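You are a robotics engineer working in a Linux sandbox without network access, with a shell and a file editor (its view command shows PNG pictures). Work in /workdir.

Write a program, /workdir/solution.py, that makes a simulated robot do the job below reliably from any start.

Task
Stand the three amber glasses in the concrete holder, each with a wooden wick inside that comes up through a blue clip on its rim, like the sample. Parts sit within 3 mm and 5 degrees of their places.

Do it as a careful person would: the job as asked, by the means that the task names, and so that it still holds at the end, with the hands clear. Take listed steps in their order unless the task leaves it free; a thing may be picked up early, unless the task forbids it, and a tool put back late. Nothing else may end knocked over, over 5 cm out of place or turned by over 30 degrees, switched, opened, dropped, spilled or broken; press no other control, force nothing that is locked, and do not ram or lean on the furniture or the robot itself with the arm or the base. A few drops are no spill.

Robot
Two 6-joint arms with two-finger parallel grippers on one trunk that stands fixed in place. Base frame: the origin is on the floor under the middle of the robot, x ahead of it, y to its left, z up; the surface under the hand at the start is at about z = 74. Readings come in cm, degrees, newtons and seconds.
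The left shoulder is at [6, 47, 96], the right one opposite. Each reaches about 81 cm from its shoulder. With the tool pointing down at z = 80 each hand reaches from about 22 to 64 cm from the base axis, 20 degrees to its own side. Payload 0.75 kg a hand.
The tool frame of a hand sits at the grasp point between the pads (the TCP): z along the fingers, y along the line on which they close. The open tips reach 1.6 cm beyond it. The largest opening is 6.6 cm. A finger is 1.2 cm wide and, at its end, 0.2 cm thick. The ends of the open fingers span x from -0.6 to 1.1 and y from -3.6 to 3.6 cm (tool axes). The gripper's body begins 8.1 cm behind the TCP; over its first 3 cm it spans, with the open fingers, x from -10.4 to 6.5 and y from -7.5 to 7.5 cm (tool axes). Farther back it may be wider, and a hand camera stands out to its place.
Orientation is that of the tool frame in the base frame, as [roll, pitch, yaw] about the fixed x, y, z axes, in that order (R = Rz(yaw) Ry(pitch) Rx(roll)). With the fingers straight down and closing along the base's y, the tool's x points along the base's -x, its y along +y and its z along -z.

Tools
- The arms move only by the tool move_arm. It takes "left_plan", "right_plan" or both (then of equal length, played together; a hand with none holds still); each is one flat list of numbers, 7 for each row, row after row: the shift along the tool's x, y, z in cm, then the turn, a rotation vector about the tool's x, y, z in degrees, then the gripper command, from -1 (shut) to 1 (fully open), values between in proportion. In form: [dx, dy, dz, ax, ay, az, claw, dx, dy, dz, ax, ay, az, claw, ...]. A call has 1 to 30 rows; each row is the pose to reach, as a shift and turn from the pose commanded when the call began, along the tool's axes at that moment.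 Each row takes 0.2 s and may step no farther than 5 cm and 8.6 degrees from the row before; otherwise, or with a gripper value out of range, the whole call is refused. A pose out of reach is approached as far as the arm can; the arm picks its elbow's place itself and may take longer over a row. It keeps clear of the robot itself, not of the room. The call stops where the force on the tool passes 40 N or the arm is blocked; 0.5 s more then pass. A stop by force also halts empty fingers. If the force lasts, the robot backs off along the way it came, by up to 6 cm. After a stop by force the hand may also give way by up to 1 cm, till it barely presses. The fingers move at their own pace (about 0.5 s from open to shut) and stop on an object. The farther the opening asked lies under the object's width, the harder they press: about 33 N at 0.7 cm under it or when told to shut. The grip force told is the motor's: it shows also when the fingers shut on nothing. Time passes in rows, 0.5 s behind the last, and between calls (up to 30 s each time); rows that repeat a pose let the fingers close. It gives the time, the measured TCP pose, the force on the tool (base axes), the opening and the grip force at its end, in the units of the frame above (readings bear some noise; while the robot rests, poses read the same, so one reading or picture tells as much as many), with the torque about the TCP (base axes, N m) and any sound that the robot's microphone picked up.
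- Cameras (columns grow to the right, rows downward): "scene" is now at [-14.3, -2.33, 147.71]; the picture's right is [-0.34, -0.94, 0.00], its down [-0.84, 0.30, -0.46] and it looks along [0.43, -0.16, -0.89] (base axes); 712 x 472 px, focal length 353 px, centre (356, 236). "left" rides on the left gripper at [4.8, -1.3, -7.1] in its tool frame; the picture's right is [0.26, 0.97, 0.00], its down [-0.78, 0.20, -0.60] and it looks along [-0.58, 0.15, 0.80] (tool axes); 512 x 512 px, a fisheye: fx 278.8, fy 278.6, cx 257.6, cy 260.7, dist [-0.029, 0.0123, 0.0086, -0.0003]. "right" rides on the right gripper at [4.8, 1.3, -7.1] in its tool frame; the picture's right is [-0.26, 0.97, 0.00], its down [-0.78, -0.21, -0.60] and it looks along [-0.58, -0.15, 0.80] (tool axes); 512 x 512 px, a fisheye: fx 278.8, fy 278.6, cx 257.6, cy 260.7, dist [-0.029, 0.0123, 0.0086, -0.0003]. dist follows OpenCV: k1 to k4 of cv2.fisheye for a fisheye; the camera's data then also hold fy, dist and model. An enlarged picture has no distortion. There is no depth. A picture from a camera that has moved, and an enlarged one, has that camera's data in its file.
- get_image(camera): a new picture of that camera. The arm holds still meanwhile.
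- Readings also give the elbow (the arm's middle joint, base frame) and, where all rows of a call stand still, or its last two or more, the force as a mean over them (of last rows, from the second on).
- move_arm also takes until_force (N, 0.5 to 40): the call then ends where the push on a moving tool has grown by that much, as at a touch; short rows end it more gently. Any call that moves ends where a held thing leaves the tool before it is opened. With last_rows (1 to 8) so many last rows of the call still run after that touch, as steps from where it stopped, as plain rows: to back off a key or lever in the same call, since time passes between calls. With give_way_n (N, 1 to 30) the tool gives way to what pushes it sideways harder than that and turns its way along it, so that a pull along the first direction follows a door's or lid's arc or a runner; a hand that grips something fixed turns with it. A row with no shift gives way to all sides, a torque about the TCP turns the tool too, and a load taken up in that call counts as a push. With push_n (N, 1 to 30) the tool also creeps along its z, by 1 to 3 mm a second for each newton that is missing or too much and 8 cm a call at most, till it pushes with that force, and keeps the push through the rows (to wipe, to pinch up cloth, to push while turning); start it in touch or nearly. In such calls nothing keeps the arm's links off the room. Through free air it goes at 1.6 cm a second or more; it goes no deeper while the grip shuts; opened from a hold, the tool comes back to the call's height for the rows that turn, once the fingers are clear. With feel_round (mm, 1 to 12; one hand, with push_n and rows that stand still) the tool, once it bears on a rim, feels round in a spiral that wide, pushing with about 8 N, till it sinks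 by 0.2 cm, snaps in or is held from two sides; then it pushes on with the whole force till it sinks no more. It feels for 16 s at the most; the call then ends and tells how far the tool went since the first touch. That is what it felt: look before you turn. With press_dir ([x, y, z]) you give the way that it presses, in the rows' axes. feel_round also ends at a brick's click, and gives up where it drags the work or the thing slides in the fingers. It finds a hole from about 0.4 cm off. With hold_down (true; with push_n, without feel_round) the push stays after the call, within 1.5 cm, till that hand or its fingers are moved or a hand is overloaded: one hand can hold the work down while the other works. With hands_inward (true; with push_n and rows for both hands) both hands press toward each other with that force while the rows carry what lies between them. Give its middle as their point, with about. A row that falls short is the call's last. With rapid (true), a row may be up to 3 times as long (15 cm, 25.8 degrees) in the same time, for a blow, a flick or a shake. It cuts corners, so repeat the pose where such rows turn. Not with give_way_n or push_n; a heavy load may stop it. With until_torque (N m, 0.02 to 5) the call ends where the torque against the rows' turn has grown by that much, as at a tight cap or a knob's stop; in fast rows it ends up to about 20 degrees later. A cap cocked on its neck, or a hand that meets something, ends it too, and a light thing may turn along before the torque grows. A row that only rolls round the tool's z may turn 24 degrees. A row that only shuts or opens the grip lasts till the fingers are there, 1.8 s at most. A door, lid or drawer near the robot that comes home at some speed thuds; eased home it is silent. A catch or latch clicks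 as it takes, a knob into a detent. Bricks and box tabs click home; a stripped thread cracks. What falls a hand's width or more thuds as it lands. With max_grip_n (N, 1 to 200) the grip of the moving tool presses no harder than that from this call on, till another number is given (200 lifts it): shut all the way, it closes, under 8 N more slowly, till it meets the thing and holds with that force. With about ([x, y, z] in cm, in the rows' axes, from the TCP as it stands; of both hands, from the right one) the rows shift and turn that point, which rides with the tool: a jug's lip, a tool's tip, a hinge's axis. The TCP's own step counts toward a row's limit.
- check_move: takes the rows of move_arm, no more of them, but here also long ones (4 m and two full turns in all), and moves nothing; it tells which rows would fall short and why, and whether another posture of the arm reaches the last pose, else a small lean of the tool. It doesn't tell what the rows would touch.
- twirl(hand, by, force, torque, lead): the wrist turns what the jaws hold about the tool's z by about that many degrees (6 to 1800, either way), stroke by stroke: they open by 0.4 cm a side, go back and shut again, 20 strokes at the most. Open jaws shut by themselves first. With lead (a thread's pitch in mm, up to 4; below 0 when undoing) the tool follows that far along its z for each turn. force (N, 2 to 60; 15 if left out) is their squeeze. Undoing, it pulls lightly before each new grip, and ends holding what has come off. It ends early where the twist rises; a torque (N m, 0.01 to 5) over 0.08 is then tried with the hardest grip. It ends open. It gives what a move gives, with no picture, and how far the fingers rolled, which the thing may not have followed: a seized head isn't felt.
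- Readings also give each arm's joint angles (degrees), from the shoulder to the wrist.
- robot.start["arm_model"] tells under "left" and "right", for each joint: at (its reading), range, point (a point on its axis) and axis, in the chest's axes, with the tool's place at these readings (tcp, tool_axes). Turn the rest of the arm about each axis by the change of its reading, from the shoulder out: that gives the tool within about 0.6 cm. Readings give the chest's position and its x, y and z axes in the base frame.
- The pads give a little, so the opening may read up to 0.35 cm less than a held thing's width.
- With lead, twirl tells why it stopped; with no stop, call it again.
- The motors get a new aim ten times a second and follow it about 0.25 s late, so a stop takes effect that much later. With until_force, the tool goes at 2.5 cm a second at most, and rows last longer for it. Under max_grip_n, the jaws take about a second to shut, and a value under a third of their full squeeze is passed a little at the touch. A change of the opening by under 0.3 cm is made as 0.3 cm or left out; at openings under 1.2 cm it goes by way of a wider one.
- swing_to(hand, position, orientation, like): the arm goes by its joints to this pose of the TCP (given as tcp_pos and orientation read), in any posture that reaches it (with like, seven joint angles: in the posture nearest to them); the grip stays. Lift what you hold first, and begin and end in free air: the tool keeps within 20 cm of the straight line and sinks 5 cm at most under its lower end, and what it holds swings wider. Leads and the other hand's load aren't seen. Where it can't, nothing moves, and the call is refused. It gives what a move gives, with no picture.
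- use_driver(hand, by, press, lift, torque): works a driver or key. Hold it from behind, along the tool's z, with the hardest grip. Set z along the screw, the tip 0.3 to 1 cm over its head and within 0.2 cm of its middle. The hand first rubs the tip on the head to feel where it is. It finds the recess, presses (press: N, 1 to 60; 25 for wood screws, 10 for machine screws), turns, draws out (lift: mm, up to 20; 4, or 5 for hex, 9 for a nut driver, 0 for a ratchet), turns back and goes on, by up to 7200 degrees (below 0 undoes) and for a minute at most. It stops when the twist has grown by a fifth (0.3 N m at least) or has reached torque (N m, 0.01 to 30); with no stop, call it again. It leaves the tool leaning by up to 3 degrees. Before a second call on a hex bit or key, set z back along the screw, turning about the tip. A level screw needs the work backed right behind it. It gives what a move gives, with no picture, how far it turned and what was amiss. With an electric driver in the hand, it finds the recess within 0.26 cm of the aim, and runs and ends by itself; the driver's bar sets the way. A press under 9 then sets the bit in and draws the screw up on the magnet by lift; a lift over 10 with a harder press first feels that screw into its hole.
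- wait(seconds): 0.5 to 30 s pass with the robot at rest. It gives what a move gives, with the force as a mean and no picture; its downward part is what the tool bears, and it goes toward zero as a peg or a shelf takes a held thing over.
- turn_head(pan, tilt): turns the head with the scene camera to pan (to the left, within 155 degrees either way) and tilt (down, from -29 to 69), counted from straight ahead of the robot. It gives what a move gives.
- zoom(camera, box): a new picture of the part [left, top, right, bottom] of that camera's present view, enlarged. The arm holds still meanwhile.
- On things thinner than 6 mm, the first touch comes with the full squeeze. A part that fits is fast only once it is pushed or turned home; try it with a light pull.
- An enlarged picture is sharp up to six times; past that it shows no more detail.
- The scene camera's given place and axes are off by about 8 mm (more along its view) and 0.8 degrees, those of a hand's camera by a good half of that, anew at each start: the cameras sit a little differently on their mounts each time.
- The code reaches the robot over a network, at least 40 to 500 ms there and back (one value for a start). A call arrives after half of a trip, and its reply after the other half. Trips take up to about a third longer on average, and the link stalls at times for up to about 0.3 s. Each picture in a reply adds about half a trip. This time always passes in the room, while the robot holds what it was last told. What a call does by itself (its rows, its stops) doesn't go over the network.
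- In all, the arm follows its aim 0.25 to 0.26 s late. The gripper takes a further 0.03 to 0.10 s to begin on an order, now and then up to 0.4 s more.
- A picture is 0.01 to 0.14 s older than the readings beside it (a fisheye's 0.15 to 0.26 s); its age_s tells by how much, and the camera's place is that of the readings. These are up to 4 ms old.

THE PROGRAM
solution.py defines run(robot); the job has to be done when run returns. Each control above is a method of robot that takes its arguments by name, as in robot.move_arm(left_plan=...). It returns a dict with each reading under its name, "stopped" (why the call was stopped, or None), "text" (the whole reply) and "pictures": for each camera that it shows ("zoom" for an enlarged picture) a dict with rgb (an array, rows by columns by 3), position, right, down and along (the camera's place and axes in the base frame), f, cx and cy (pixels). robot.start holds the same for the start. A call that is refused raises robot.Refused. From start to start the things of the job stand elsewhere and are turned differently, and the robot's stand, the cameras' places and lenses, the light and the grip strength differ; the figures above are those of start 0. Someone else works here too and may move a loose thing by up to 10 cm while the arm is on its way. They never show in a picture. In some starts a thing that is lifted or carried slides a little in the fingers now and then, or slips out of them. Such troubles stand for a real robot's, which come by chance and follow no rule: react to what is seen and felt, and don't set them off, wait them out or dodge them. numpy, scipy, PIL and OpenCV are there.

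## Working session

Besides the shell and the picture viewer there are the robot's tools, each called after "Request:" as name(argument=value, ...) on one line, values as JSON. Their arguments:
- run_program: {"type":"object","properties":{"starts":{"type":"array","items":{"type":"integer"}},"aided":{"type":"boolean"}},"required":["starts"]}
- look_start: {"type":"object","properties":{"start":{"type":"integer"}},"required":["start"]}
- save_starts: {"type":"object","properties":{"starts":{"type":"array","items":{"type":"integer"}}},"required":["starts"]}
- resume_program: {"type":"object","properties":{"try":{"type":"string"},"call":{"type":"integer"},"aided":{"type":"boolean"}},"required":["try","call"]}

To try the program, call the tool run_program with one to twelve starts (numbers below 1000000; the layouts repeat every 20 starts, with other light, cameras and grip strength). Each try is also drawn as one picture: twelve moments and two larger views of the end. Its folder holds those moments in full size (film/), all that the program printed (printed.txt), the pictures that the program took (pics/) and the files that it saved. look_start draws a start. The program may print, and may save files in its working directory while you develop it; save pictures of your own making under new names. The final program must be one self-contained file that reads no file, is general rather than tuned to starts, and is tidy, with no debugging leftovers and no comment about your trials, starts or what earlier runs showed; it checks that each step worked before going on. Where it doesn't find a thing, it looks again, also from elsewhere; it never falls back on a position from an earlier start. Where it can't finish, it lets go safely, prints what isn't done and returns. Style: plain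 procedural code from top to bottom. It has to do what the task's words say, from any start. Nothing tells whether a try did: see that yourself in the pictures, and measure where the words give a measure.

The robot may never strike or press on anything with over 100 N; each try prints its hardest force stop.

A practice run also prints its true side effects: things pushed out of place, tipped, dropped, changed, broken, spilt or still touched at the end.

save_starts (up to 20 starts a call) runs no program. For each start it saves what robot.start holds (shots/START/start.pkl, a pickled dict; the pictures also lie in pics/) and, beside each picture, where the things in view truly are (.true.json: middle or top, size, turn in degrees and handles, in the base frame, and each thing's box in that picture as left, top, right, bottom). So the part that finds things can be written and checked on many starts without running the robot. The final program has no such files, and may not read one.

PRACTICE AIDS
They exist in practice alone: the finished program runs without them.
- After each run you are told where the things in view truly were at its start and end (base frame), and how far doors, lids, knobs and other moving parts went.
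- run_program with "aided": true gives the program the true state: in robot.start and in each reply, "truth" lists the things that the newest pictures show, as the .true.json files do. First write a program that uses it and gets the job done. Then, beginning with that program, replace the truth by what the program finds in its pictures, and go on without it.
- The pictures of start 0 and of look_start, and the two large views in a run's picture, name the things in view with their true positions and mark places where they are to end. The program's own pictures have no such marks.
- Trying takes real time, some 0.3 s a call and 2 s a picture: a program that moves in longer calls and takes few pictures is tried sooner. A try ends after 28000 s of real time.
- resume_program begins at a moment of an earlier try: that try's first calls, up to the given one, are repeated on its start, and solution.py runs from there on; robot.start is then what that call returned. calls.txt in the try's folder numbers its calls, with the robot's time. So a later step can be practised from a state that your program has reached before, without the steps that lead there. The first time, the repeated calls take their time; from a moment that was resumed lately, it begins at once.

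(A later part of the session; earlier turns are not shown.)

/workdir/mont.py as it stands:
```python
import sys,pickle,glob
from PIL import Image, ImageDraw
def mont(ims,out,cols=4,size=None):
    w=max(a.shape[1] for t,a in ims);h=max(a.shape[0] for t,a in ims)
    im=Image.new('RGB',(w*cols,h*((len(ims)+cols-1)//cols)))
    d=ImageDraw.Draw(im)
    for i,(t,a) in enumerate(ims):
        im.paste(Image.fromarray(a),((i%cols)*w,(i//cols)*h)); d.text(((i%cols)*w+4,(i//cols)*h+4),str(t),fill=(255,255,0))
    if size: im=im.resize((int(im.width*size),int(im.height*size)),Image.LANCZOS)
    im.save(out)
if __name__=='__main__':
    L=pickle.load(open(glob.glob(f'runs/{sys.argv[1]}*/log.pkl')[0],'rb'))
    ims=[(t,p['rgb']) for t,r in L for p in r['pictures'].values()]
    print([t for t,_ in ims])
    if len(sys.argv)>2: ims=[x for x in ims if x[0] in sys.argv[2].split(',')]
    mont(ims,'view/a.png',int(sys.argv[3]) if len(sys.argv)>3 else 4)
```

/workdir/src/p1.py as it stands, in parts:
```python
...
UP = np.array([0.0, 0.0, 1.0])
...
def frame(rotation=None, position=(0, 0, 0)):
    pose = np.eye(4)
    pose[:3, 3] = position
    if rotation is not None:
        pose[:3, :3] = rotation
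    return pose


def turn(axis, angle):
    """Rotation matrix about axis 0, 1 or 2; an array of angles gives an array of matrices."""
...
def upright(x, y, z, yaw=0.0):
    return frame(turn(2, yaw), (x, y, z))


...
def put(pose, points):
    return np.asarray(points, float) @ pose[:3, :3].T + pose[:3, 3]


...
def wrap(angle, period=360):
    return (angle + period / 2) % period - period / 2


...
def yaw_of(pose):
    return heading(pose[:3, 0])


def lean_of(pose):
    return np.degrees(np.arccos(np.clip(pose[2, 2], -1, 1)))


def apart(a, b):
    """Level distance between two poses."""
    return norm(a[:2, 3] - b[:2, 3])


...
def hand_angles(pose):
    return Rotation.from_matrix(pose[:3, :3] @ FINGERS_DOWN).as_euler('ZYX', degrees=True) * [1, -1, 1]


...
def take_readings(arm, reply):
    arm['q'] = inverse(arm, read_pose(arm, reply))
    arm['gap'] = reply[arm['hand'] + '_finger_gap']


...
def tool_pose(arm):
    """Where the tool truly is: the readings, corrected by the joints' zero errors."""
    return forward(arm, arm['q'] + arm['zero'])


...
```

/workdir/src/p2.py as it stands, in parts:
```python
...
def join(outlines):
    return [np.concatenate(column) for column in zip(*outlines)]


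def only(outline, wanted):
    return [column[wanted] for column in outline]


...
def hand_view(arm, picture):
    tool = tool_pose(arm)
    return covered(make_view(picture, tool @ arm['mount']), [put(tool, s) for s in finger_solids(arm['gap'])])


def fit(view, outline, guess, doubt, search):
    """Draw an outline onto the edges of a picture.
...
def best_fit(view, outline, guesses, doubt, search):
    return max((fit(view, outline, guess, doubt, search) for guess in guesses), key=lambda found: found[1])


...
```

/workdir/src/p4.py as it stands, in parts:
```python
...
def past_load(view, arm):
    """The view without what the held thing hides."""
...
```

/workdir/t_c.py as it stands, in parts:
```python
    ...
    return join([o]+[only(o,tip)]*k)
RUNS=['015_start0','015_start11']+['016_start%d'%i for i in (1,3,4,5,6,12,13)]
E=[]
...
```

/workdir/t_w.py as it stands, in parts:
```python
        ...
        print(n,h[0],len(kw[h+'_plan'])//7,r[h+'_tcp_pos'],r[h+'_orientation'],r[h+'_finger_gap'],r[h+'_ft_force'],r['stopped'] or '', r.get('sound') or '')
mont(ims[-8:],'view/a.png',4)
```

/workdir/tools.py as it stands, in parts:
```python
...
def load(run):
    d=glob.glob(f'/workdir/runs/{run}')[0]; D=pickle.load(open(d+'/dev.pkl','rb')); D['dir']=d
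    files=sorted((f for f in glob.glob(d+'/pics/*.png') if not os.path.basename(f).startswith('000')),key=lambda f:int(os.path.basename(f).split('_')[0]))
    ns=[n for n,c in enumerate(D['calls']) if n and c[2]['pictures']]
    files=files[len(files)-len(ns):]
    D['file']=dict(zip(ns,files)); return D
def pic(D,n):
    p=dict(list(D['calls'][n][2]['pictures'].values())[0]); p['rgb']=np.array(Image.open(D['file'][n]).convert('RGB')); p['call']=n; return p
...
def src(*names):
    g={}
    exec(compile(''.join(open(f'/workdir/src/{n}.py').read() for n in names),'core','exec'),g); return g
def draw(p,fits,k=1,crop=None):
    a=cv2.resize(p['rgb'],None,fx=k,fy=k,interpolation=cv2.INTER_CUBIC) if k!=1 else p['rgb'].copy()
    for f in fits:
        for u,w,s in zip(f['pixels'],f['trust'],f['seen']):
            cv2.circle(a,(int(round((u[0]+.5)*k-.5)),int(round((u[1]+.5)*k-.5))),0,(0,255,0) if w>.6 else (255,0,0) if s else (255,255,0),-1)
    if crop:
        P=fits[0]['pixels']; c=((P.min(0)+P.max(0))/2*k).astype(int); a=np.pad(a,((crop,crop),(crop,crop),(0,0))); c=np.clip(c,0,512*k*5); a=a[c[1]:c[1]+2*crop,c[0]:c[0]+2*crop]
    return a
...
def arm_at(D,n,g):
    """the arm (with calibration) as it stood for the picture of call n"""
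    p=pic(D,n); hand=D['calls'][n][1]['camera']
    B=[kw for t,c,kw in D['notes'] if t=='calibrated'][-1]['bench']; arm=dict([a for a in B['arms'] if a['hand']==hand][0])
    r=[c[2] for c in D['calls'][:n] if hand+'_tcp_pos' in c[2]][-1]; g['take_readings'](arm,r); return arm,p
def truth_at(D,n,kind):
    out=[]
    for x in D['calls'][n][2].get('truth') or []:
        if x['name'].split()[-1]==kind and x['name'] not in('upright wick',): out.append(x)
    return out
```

```bash
cd /workdir && cat > t_d.py <<'E'
from tools import *
import sys
g=src('p1','p2','p3'); globals().update(g)
RUNS=['015_start0','015_start11']+['016_start%d'%i for i in (1,3,4,5,6,12,13)]
E=[];ims=[]
for run in RUNS:
  D=load(run); N=D['notes']
  for i,(t,n,kw) in enumerate(N):
    if t!='check' or not kw['wick'] or kw['clip']: continue
    dn=[k for t,m,k in N[:i] if t=='down'][-1]; st=[k for t,m,k in N[:i] if t=='seat'][-1]
    arm=dn['arm']; p=pic(D,dn['view']); v=hand_view(arm,p); G=tool_pose(arm)@arm['hold']
    rim,q0=fit(v,glass_outline,st['pose'],(0.4, 0.4, 0.3, .7, .7, 0.1), 0.3); f0=v['fit']
    guess=upright(*rim[:3,3]+4.05*UP,yaw_of(kw['wick']['pose'])); R=guess[:3,:3].T
    def tru(n):
        x,y=[min(truth_at(D,n,k),key=lambda x:norm(x['centre'][:2]-guess[:2,3]),default=None) for k in('wick','glass')]
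        return (R@np.subtract(x['centre'],y['centre'])).round(2),x['tilt']
    foot=lambda G:(R@(put(G,(0,0,-9.3))-put(guess,(0,0,-9.3)))).round(2)
    G0=frame(position=(0,0,guess[2,3]-G[2,3]))@G
    F,q=fit(v,held_wick_outline,G0,(0.2, 0.1, 0.03, 1, 3, 2), .2)
    print(run[3:],n,'t',round(hand_angles(tool_pose(arm))[1]),'rimshift',(R@(rim-st['pose'])[:3,3]).round(2),'bel',foot(G),'fit',round(q,2),foot(F)[:2],'lean',round(lean_of(F),1),'true',*tru(dn['view']),tru(n)[0])
    E.append(np.r_[foot(G)[:2],foot(F)[:2]]-np.tile(tru(n)[0][:2],2))
    if n in(219,492,225,281): ims.append((f'{run} {n}',draw(p,[f0,v['fit']],2)[:600,290:740]))
print(np.median(E,0),np.median(abs(np.array(E)),0))
mont(ims,'view/a.png',4)
E
python3 t_d.py
```

```text
_start0 131 t 5 rimshift [ 0.07 -0.06  0.04] bel [0.02 0.06 0.15] fit 0.84 [0.03 0.05] lean 0.3 true [0.  0.  2.3] 0 [0.08 0.07 2.3 ]
_start0 183 t 22 rimshift [ 0.1  -0.04  0.02] bel [-0.01  0.05  0.36] fit 0.7 [-0.48  0.04] lean 3.1 true [0.  0.  2.4] 2 [0.22 0.03 2.3 ]
_start0 237 t 37 rimshift [ 0.06 -0.05  0.05] bel [0.17 0.04 0.5 ] fit 0.85 [ 0.3  -0.02] lean 0.5 true [0.08 0.05 2.4 ] 2 [0.22 0.02 2.3 ]
_start11 132 t 27 rimshift [ 0.09 -0.04 -0.03] bel [0.03 0.01 0.39] fit 0.64 [-0.47 -0.03] lean 3.3 true [ 0.07 -0.07  2.4 ] 2 [ 0.28 -0.02  2.3 ]
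_start11 219 t 25 rimshift [-0.03  0.02  0.12] bel [ 0.28 -0.05  0.45] fit 0.75 [0.34 0.13] lean 0.4 true [-0.32 -0.25  2.5 ] 1 [-1.49 -0.53  2.  ]
_start11 314 t 21 rimshift [ 0.06  0.08 -0.18] bel [-0.22 -0.07  0.4 ] fit 0.82 [-0.01  0.03] lean 0.9 true [-0.08 -0.06  2.3 ] 0 [0.  0.  2.3]
_start1 148 t 31 rimshift [-0.03  0.06  0.  ] bel [0.17 0.04 0.2 ] fit 0.75 [0.28 0.15] lean 0.6 true [0.14 0.01 2.4 ] 1 [0.21 0.09 2.3 ]
_start1 258 t 0 rimshift [0.03 0.03 0.05] bel [-0.12 -0.07  0.02] fit 0.88 [-0.11 -0.06] lean 0.1 true [-0.08 -0.06  2.3 ] 0 [-0.08 -0.06  2.3 ]
_start1 370 t 0 rimshift [0.02 0.02 0.05] bel [ 0.02 -0.04  0.06] fit 0.97 [ 0.04 -0.03] lean 0.0 true [ 0.05 -0.09  2.3 ] 0 [ 0.05 -0.09  2.3 ]
_start3 132 t 35 rimshift [0.06 0.07 0.05] bel [0.02 0.06 0.1 ] fit 0.81 [ 0.06 -0.  ] lean 1.0 true [0.  0.  2.4] 0 [0.  0.  2.3]
_start3 244 t 15 rimshift [-0.05 -0.01  0.05] bel [0.   0.08 0.11] fit 0.77 [0.06 0.11] lean 0.5 true [0.08 0.06 2.3 ] 0 [0.01 0.14 2.3 ]
_start3 324 t 25 rimshift [ 0.03 -0.01 -0.  ] bel [0.02 0.06 0.11] fit 0.86 [0.05 0.07] lean 0.7 true [0.  0.  2.3] 0 [0.09 0.05 2.3 ]
_start4 194 t 10 rimshift [ 0.01 -0.01  0.06] bel [-0.06  0.05  0.03] fit 0.7 [-0.37 -0.03] lean 1.9 true [-0.06 -0.08  2.3 ] 0 [0.  0.  2.3]
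_start4 247 t 27 rimshift [ 0.04 -0.03  0.06] bel [0.06 0.05 0.17] fit 0.76 [0.19 0.06] lean 1.5 true [0.01 0.14 2.4 ] 2 [0.09 0.21 2.3 ]
_start4 305 t 35 rimshift [-0.02 -0.02  0.09] bel [ 0.12 -0.15  0.08] fit 0.8 [ 0.18 -0.21] lean 0.4 true [ 0.13 -0.15  2.3 ] 0 [ 0.13 -0.15  2.3 ]
_start5 143 t 21 rimshift [ 0.08 -0.04  0.03] bel [-0.13 -0.03  0.09] fit 0.65 [-0.4  -0.08] lean 1.5 true [-0.14  0.01  2.4 ] 1 [-0.14  0.01  2.3 ]
_start5 205 t 36 rimshift [ 0.08 -0.04  0.05] bel [-0.02 -0.05  0.13] fit 0.77 [ 0.05 -0.1 ] lean 0.4 true [-0.08 -0.06  2.4 ] 1 [0.  0.  2.3]
_start5 301 t 16 rimshift [-0.03 -0.02  0.29] bel [ 0.13 -0.01  0.17] fit 0.83 [0.13 0.04] lean 0.6 true [0.08 0.06 2.3 ] 0 [0.08 0.06 2.3 ]
_start6 171 t 10 rimshift [-0.    0.    0.05] bel [0.04 0.14 0.05] fit 0.68 [0.08 0.14] lean 0.4 true [-0.01  0.14  2.4 ] 1 [-0.01  0.14  2.3 ]
_start6 225 t 26 rimshift [-0.    0.02  0.07] bel [ 0.13 -0.05  0.18] fit 0.75 [ 0.26 -0.04] lean 1.0 true [0.14 0.04 2.4 ] 1 [ 0.22 -0.01  2.3 ]
_start6 281 t 37 rimshift [-0.06  0.07  0.05] bel [ 0.2  -0.03  0.15] fit 0.74 [ 0.3  -0.11] lean 1.1 true [ 0.14 -0.01  2.4 ] 1 [ 0.28 -0.02  2.3 ]
_start12 172 t 31 rimshift [ 0.11  0.01 -0.07] bel [-0.06 -0.12  0.15] fit 0.85 [ 0.   -0.09] lean 0.5 true [-0.08 -0.06  2.4 ] 1 [ 0.06 -0.08  2.3 ]
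_start12 269 t 20 rimshift [ 0.03 -0.08  0.17] bel [0.07 0.14 0.08] fit 0.85 [0.05 0.13] lean 0.8 true [0.01 0.14 2.3 ] 0 [0.01 0.14 2.3 ]
_start12 386 t 14 rimshift [ 0.03 -0.03 -0.01] bel [0.03 0.03 0.06] fit 0.88 [0.05 0.04] lean 0.5 true [0.  0.  2.3] 0 [0.  0.  2.3]
_start13 151 t 27 rimshift [ 0.06 -0.04  0.07] bel [ 0.08 -0.02  0.11] fit 0.77 [ 0.16 -0.18] lean 0.4 true [0.  0.  2.4] 1 [0.14 0.01 2.3 ]
_start13 229 t 31 rimshift [-0.09 -0.04  0.1 ] bel [0.19 0.   0.22] fit 0.78 [0.34 0.08] lean 1.6 true [0.22 0.05 2.4 ] 1 [0.22 0.05 2.3 ]
_start13 492 t 21 rimshift [-0.05 -0.04  0.01] bel [0.36 0.07 0.34] fit 0.79 [0.55 0.13] lean 2.0 true [0.3  0.11 2.4 ] 2 [0.52 0.16 2.3 ]
[-0.04 -0.01  0.04 -0.01] [0.05 0.04 0.05 0.03]
```

View /workdir/view/a.png

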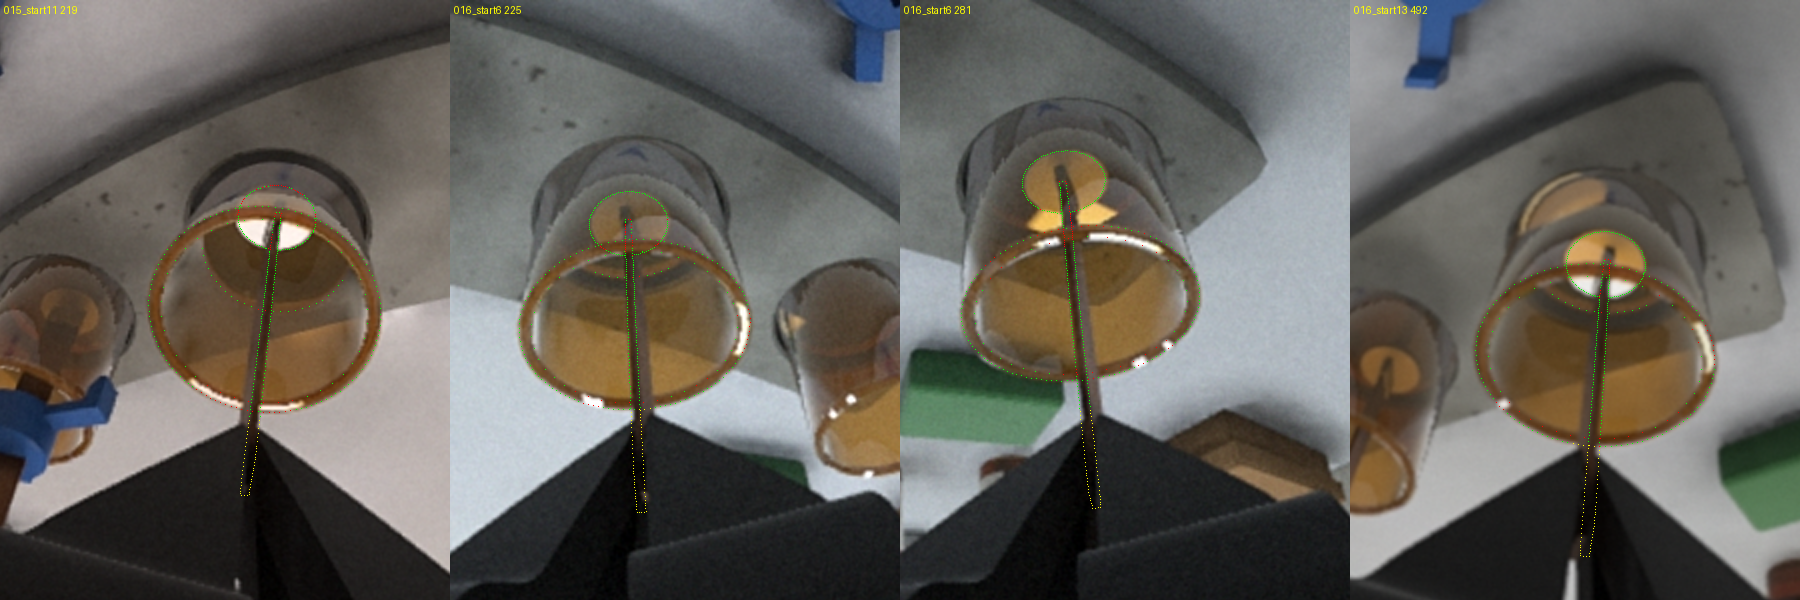

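```bash
cd /workdir && python3 - <<'E'
from tools import *
g=src('p1','p2','p3'); globals().update(g)
for r in ['016_start12','016_start13']:
    D=load(r); print(r); print('\n'.join(s for s in D['said'][8:]))
# entry geometry for every clip entry
for run in ['015_start0','015_start11']+['016_start%d'%i for i in (1,3,4,5,6,12,13)]:
    D=load(run); N=D['notes']; out=[]
    for i,(t,n,kw) in enumerate(N):
        if t=='entry' and kw['arm']['load']['kind']=='clip':
            n=kw['view']; P=(kw['goal']@kw['arm']['hold'])
            if P[2,3]<80: continue
            c,w=[min(truth_at(D,n,k),key=lambda x:norm(x['centre'][:2]-P[:2,3]),default=None) for k in('clip','wick')]
            if not(c and w): continue
            hub=np.array(c['centre'])-turn(2,c['yaw'])@[0,.62,0]
            d=turn(2,-w['yaw'])@(hub-w['centre']); ok=N[i+1][0]=='down'
            out.append(f"{n}:{d[0]:.2f},{d[1]:.2f},{wrap(c['yaw']-w['yaw'],180):.0f}{'' if ok else ' STUCK'}")
    print(run,' | '.join(out))
E
```

```text
016_start12
116 wick [ 52. -12.] R 20 None
141 wick [41.  4.] L 30 0
172  check [0.79 0.79] [-0.66  0.47  4.06] 0.7
175 clip [47.  3.] L 30 0
190 stuck clip
214  check [0.96 0.49 0.75] [-1.55  1.06  1.29] 0.3
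218 wick [ 53. -16.] R 20 None
244 wick [41.  4.] L 20 1
269  check [0.73 0.55] [-1.26  1.04  4.05] 0.6
272 clip [41. -6.] L 25 1
288 stuck clip
305 stuck clip
329  check [0.25 0.91 0.83] [ 0.16 -0.09  2.03] 7.1
333 wick [51. -8.] R 20 None
358 wick [41. -0.] L 15 2
386  check [0.75 0.81] [0.1  0.07 4.05] 0.3
390 clip [ 48. -27.] R 10 None
414 clip [40.  0.] L 10 2
440  check [0.96 0.72 0.81] [-0.06  0.01  1.49] 0.2
016_start13
116 wick [ 56. -18.] R 25 0
151  check [0.92 0.74] [0.22 0.05 4.05] 0.2
154 clip [44. -4.] R 25 0
177  check [0.93 0.98 0.96] [0.06 0.07 1.42] 0.5
180 wick [ 56. -23.] R 5 None
205 wick [38. -9.] L 30 1
229  check [0.7  0.67] [-0.44  0.36  4.06] 0.6
233 clip [ 43. -25.] R 0 None
257 clip [39. -9.] L 30 1
272 stuck clip
281 stuck clip
293 stuck clip
299 stuck clip
305 stuck clip
311 stuck clip
311 TROUBLE
316 survey 0 1 2 sample 1
331 clip [40.  5.] L 30 1
346 stuck clip
352 stuck clip
372 stuck clip
392 stuck clip
412 stuck clip
436  check [0.17 0.87 0.68] [0.08 0.89 1.01] 2.7
440 wick [ 56. -14.] R 20 None
465 wick [40. -1.] L 20 2
492  check [0.72 0.76] [ 0.5  -0.27  4.05] 0.3
496 clip [ 56. -32.] R 5 None
524 clip [41. -1.] L 20 2
546  check [0.84 0.96 0.82] [ 0.1  -0.05  1.44] 0.5
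015_start0 149:0.03,0.05,-7 | 201:-0.06,0.07,-6 | 255:-0.00,-0.12,-5
015_start11 154:0.31,-0.09,-3 | 236:0.51,0.07,5 | 331:-0.19,0.05,10
016_start1 166:-1.53,-0.44,12 STUCK | 178:-1.69,-0.28,11 STUCK | 190:-1.99,-0.05,12 | 301:0.06,-0.06,0 | 413:0.04,0.10,1
016_start3 154:-0.89,0.04,6 STUCK | 160:-0.88,-0.10,5 STUCK | 166:-1.32,-0.08,6 STUCK | 183:-4.78,0.10,6 | 262:0.15,0.01,3 | 367:0.03,0.09,4
016_start4 211:0.04,0.04,-11 | 265:0.07,0.01,-5 | 347:0.09,-0.35,-7
016_start5 167:-0.11,0.03,-9 | 227:-0.01,0.13,-10 | 321:-1.54,-0.27,6 STUCK | 330:-1.63,-0.31,5 STUCK | 339:-2.18,-0.08,4 | 351:-0.66,-2.43,61
016_start6 189:0.03,0.18,-12 | 242:-0.12,0.31,-14 | 322:-0.02,0.23,-10
016_start12 189:-0.90,-0.09,5 STUCK | 206:-2.80,0.01,5 | 287:1.69,0.06,5 STUCK | 304:1.70,0.20,5 STUCK | 321:2.96,-0.07,5 | 432:0.03,0.05,5
016_start13 169:-0.04,0.11,-12 | 271:-0.80,-0.11,9 STUCK | 280:-0.86,-0.03,9 STUCK | 292:-1.22,-0.07,9 STUCK | 298:-0.65,0.02,9 STUCK | 304:-1.04,-0.44,9 STUCK | 310:-1.12,0.28,9 STUCK | 345:-1.37,-0.06,10 STUCK | 351:-1.44,-0.12,9 STUCK | 368:-3.22,-0.18,9 | 388:-4.06,-0.03,8 | 408:-4.67,-0.26,9 | 428:-4.88,0.34,8 | 538:0.08,0.04,1
```

```bash
cd /workdir && python3 - <<'E'
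from tools import *
g=src('p1','p2','p3'); globals().update(g)
for run in ['016_start%d'%i for i in (1,4,6,12,13)]:
  D=load(run); N=D['notes']
  for i,(t,n,kw) in enumerate(N):
    if t!='down' or kw['arm']['load']['kind']!='wick': continue
    arm=dict(kw['arm']); P=kw['goal']@arm['hold']
    if P[2,3]<84.3: continue
    R=P[:3,:3].T; out=[]; m=kw['view']
    for k in (m-3,m-2,m-1):
        take_readings(arm,D['calls'][k][2]); G=tool_pose(arm)@arm['hold']
        out.append(f"top {(R@(G-P)[:3,3]).round(2)} foot {(R@(put(G,(0,0,-9.3))-put(P,(0,0,-9.3))))[:2].round(2)}")
    print(run[4:],m,round(hand_angles(tool_pose(arm))[1]),' | '.join(out))
E
```

```text
start1 144 31 top [ 0.02 -0.05  1.29] foot [ 0.02 -0.07] | top [0.04 0.06 0.6 ] foot [0.04 0.06] | top [0.12 0.09 0.2 ] foot [0.13 0.1 ]
start1 254 0 top [-0.    0.01  1.46] foot [ 0.   -0.01] | top [-0.04 -0.01  0.53] foot [-0.04 -0.02] | top [-0.08 -0.02  0.07] foot [-0.09 -0.04]
start1 366 0 top [0.04 0.03 1.36] foot [0.01 0.03] | top [-0.02  0.02  0.6 ] foot [-0.04  0.02] | top [ 0.04 -0.01  0.12] foot [ 0.05 -0.02]
start4 190 10 top [-0.01 -0.06  1.18] foot [ 0.01 -0.07] | top [-0.05  0.02  0.46] foot [-0.06  0.01] | top [-0.02  0.03  0.09] foot [-0.05  0.03]
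start4 243 27 top [-0.01  0.02  1.39] foot [-0.03  0.01] | top [-0.    0.03  0.52] foot [0.01 0.04] | top [0.07 0.01 0.22] foot [0.1  0.03]
start4 301 35 top [0.06 0.08 1.43] foot [0.11 0.13] | top [-0.   -0.    0.48] foot [-0.    0.03] | top [ 0.06 -0.16  0.16] foot [ 0.1  -0.18]
start6 167 10 top [ 0.   -0.05  1.45] foot [ 0.02 -0.06] | top [-0.02  0.07  0.62] foot [-0.02  0.05] | top [0.03 0.09 0.1 ] foot [0.03 0.15]
start6 221 26 top [0.12 0.09 1.57] foot [0.19 0.11] | top [0.04 0.04 0.62] foot [0.04 0.02] | top [ 0.11 -0.02  0.24] foot [ 0.13 -0.03]
start6 277 37 top [0.08 0.01 1.46] foot [0.11 0.  ] | top [-0.    0.02  0.54] foot [-0.02  0.03] | top [0.06 0.01 0.2 ] foot [0.14 0.03]
start12 168 31 top [0.05 0.03 1.49] foot [0.07 0.05] | top [ 0.01 -0.    0.64] foot [0.03 0.01] | top [ 0.04 -0.06  0.08] foot [ 0.05 -0.1 ]
start12 265 20 top [-0.06 -0.04  1.34] foot [-0.05 -0.04] | top [0.02 0.06 0.51] foot [0.03 0.05] | top [0.05 0.05 0.25] foot [0.11 0.06]
start12 382 14 top [-0.02  0.01  1.39] foot [-0.02  0.01] | top [0.03 0.02 0.55] foot [0.03 0.01] | top [0.06 0.   0.06] foot [ 0.06 -0.  ]
start13 147 27 top [-0.02 -0.09  2.21] foot [-0.05 -0.1 ] | top [ 0.01 -0.15  0.55] foot [-0.02 -0.19] | top [ 0.08 -0.03  0.18] foot [ 0.14 -0.05]
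start13 225 31 top [-0.01 -0.02  1.38] foot [ 0.01 -0.02] | top [ 0.05 -0.03  0.7 ] foot [ 0.09 -0.01] | top [ 0.05 -0.03  0.31] foot [ 0.1  -0.04]
start13 488 21 top [ 0.   -0.03  1.47] foot [-0.05 -0.04] | top [-0.04 -0.01  0.41] foot [-0.02 -0.01] | top [0.26 0.01 0.35] foot [0.31 0.03]
```

```bash
cd /workdir && cat > t_e.py <<'E'
from tools import *
import sys
g=src('p1','p2','p3','p4'); g['note']=lambda *a,**k:0; globals().update(g)
ims=[]
for run in ['016_start%d'%i for i in (1,3,4,5,6,12,13)]:
    D=load(run); N=D['notes']
    for i,(t,n,kw) in enumerate(N):
        if t=='entry' and kw['arm']['load']['kind']=='clip' and N[i+1][0]=='down':
            n=kw['view']; arm=kw['arm']; P=(kw['goal']@arm['hold'])
            if P[2,3]<80: continue
            c,w,gl=[min(truth_at(D,n,k),key=lambda x:norm(x['centre'][:2]-P[:2,3]),default=None) for k in('clip','wick','glass')]
            if not(c and w and gl): continue
            R=turn(2,-yaw_of(P)); hub=np.array(c['centre'])-turn(2,c['yaw'])@[0,.62,0]
            if norm((hub-w['centre'])[:2])>.7: continue
            st=[k for t,m,k in N[:i] if t=='seat'][-1]; p=pic(D,n); v=hand_view(arm,p); G=tool_pose(arm)@arm['hold']
            C,q=fit(v,clip_outline,G,(0.3, 0.3, 0.3, 5, 5, 6), 0.3); f0=v['fit']; arm['load']['pose']=C; u=past_load(v,arm)
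            rim,q0=fit(u,glass_outline,st['pose'],(0.4, 0.4, 0.3, .7, .7, 0.1), 0.3); f1=u['fit']
            W,q1=fit(u,wick_outline,upright(*P[:2,3],rim[2,3]+4.05,yaw_of(P)),(0.2,0.2,0.03,.2,.2,1),.2)
            r=lambda d:(R@d)[:2].round(2)
            print(run[9:],n,'az-slot',round(wrap(hand_angles(tool_pose(arm))[0]-yaw_of(P),180)),'aim-rim',r((P-st['pose'])[:3,3]),'bel',r((G-P)[:3,3]),'clip-rim seen',r((C-rim)[:3,3]),'true',r(hub-gl['centre']),'| wick seen',round(q1,2),r((W-rim)[:3,3]),'true',r(np.subtract(w['centre'],gl['centre'])),'yaws',round(wrap(yaw_of(P)-w['yaw'],180)),round(wrap(yaw_of(C)-c['yaw'],180)))
            if n in(242,347,301,432): ims.append((f'{run} {n}',draw(p,[f0,f1,u['fit']],2)[:600,290:740]))
mont(ims,'view/a.png',4)
E
python3 t_e.py
```

```text
1 301 az-slot -43 aim-rim [-0.14 -0.05] bel [ 0.03 -0.02] clip-rim seen [-0.09 -0.08] true [-0.02 -0.12] | wick seen 0.88 [-0.12 -0.04] true [-0.08 -0.06] yaws 1 0
1 413 az-slot 18 aim-rim [ 0.05 -0.02] bel [0.03 0.01] clip-rim seen [ 0.08 -0.01] true [0.1  0.01] | wick seen 0.12 [ 0.22 -0.38] true [ 0.05 -0.09] yaws 1 0
3 262 az-slot 15 aim-rim [0.06 0.12] bel [0.04 0.06] clip-rim seen [0.13 0.2 ] true [0.17 0.14] | wick seen 0.48 [0.05 0.11] true [0.02 0.14] yaws 3 1
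3 367 az-slot 13 aim-rim [-0.07 -0.12] bel [-0.02  0.04] clip-rim seen [-0.07 -0.09] true [-0.13 -0.13] | wick seen 0.92 [-0.06 -0.1 ] true [-0.09 -0.04] yaws 5 1
4 211 az-slot -7 aim-rim [0.13 0.06] bel [-0.03 -0.06] clip-rim seen [0.09 0.01] true [0.03 0.05] | wick seen 0.91 [0.11 0.03] true [0. 0.] yaws -11 0
4 265 az-slot -42 aim-rim [-0.14 -0.11] bel [ 0.07 -0.08] clip-rim seen [-0.03 -0.19] true [ 0.  -0.2] | wick seen 0.86 [-0.16 -0.12] true [-0.07 -0.21] yaws -6 -1
4 347 az-slot -86 aim-rim [ 0.18 -0.19] bel [ 0.04 -0.09] clip-rim seen [ 0.23 -0.34] true [ 0.29 -0.46] | wick seen 0.77 [0.11 0.11] true [ 0.15 -0.13] yaws -9 -1
5 167 az-slot 33 aim-rim [0.08 0.13] bel [-0.03 -0.03] clip-rim seen [0.03 0.1 ] true [0.03 0.02] | wick seen 0.63 [0.05 0.1 ] true [0.14 0.01] yaws -9 0
5 227 az-slot 74 aim-rim [ 0.03 -0.14] bel [-0.    0.07] clip-rim seen [ 0.03 -0.07] true [ 0.04 -0.12] | wick seen 0.2 [-0.61 -0.11] true [0. 0.] yaws -10 0
6 189 az-slot 35 aim-rim [ 0.04 -0.02] bel [0.04 0.05] clip-rim seen [0.06 0.04] true [0.03 0.05] | wick seen 0.65 [-0.09 -0.09] true [ 0.04 -0.14] yaws -13 -1
6 242 az-slot -17 aim-rim [ 0.31 -0.08] bel [ 0.03 -0.09] clip-rim seen [ 0.37 -0.2 ] true [ 0.42 -0.28] | wick seen 0.66 [0.28 0.02] true [ 0.22 -0.01] yaws -15 0
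6 322 az-slot -84 aim-rim [-0.32  0.12] bel [0.02 0.05] clip-rim seen [-0.25  0.14] true [-0.34  0.2 ] | wick seen 0.8 [-0.31  0.16] true [-0.28 -0.02] yaws -10 0
12 432 az-slot -22 aim-rim [0.06 0.11] bel [0.   0.06] clip-rim seen [0.04 0.16] true [0.03 0.05] | wick seen 0.69 [0.05 0.07] true [0. 0.] yaws 4 -1
13 169 az-slot 3 aim-rim [-0.21  0.06] bel [-0.02 -0.01] clip-rim seen [-0.23  0.04] true [-0.2   0.06] | wick seen 0.7 [-0.23  0.05] true [-0.14 -0.04] yaws -12 -1
13 538 az-slot 11 aim-rim [-0.56 -0.11] bel [ 0.04 -0.01] clip-rim seen [-0.54 -0.12] true [-0.59 -0.21] | wick seen 0.83 [-0.6  -0.15] true [-0.51 -0.16] yaws 0 0
```

View /workdir/view/a.png

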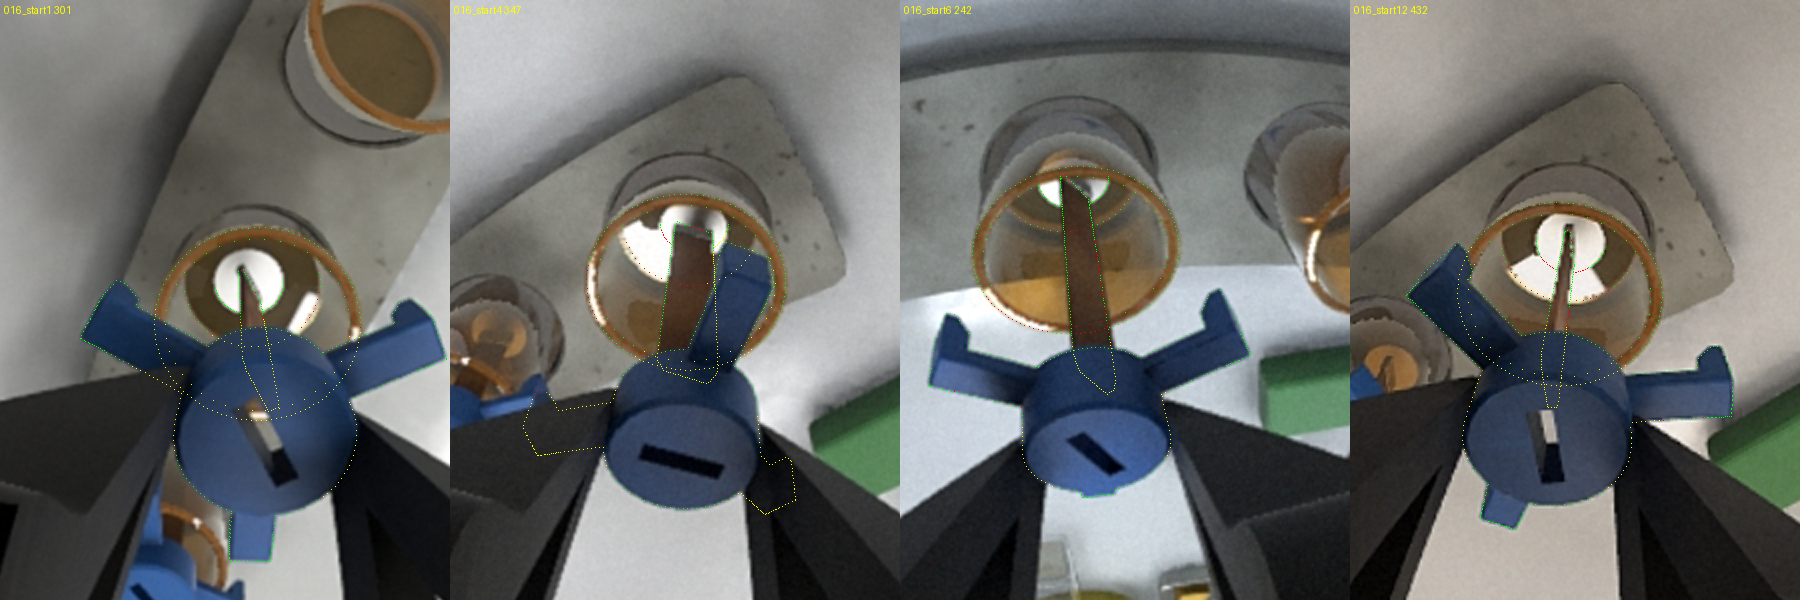

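```bash
cd /workdir && cat > t_r2.py <<'E'
from tools import *
import sys
g=src('p1','p2','p3','p4'); g['note']=lambda *a,**k:0; globals().update(g)
rng=np.random.default_rng(0)
base=g['wick_outline']
def tipped(k):
    def o(eye):
        x=base(eye); return join([x]+[only(x,x[0][:,2]>-.02)]*k)
    return o
def mk(search,k):
    def refine(view,kind,pose):
        return best_fit(view,tipped(k),[pose@upright(0,0,0,y) for y in range(0,180,30)],(0.7,0.7,0.25,0.7,0.7,25),search)
    return refine
V=[(.4,0),(.2,0),(.2,4),(.12,4)]
res={}
for run in ['016_start%d'%i for i in (1,3,5,6,12,13)]:
    D=load(run)
    for t,n,kw in D['notes']:
        if t=='relocate' and kw['thing']['kind']=='wick' and n%2: G=kw['thing']['pose']; ref='rack'
        elif t=='check' and kw['wick'] and not kw['clip']: G=upright(*kw['rim'][:3,3]+4.05*UP+np.r_[rng.normal(0,.4,2),0],0); ref='glass'
        else: continue
        arm,p=arm_at(D,n,g); v=hand_view(arm,p); x=min(truth_at(D,n,'wick'),key=lambda x:norm(x['centre'][:2]-G[:2,3]),default=None)
        if not x: continue
        T=np.array(x['centre'][:2])
        if ref=='glass': T=T-min(truth_at(D,n,'glass'),key=lambda x:norm(x['centre'][:2]-G[:2,3]))['centre'][:2]+kw['rim'][:2,3]
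        for var in V:
            g['refine']=mk(*var); F=sorted(g['find'](v,'wick',G,1.2,.5),key=lambda p:apart(p,G))
            res.setdefault((ref,var),[]).append((norm(F[0][:2,3]-T),abs(wrap(yaw_of(F[0])-x['yaw'],180))) if F else (9,99))
for k,r in res.items():
    r=np.array(r); print(k,len(r),np.sort(r[:,0])[[len(r)//2,-4,-3,-2,-1]],np.sort(r[:,1])[[len(r)//2,-3,-2,-1]].round())
E
time python3 t_r2.py
```

```text
('rack', (0.4, 0)) 31 [0.36 0.77 0.78 0.8  0.81] [ 2.  4.  5. 12.]
('rack', (0.2, 0)) 31 [0.36 0.77 0.79 0.8  0.83] [ 2.  5.  5. 12.]
('rack', (0.2, 4)) 31 [0.38 0.8  0.8  0.85 1.11] [ 2. 15. 21. 30.]
('rack', (0.12, 4)) 31 [0.37 0.79 0.79 0.82 1.11] [ 2. 13. 15. 30.]
('glass', (0.4, 0)) 18 [0.16 0.53 0.85 0.91 1.08] [ 9. 13. 14. 14.]
('glass', (0.2, 0)) 18 [0.13 0.17 0.19 0.19 0.2 ] [ 5. 13. 14. 15.]
('glass', (0.2, 4)) 18 [0.14 0.22 0.22 0.25 1.61] [ 4. 14. 16. 16.]
('glass', (0.12, 4)) 18 [0.12 0.21 0.22 0.25 0.54] [ 3. 14. 16. 16.]
real	1m22.214s
user	1m21.933s
sys	0m0.327s
```

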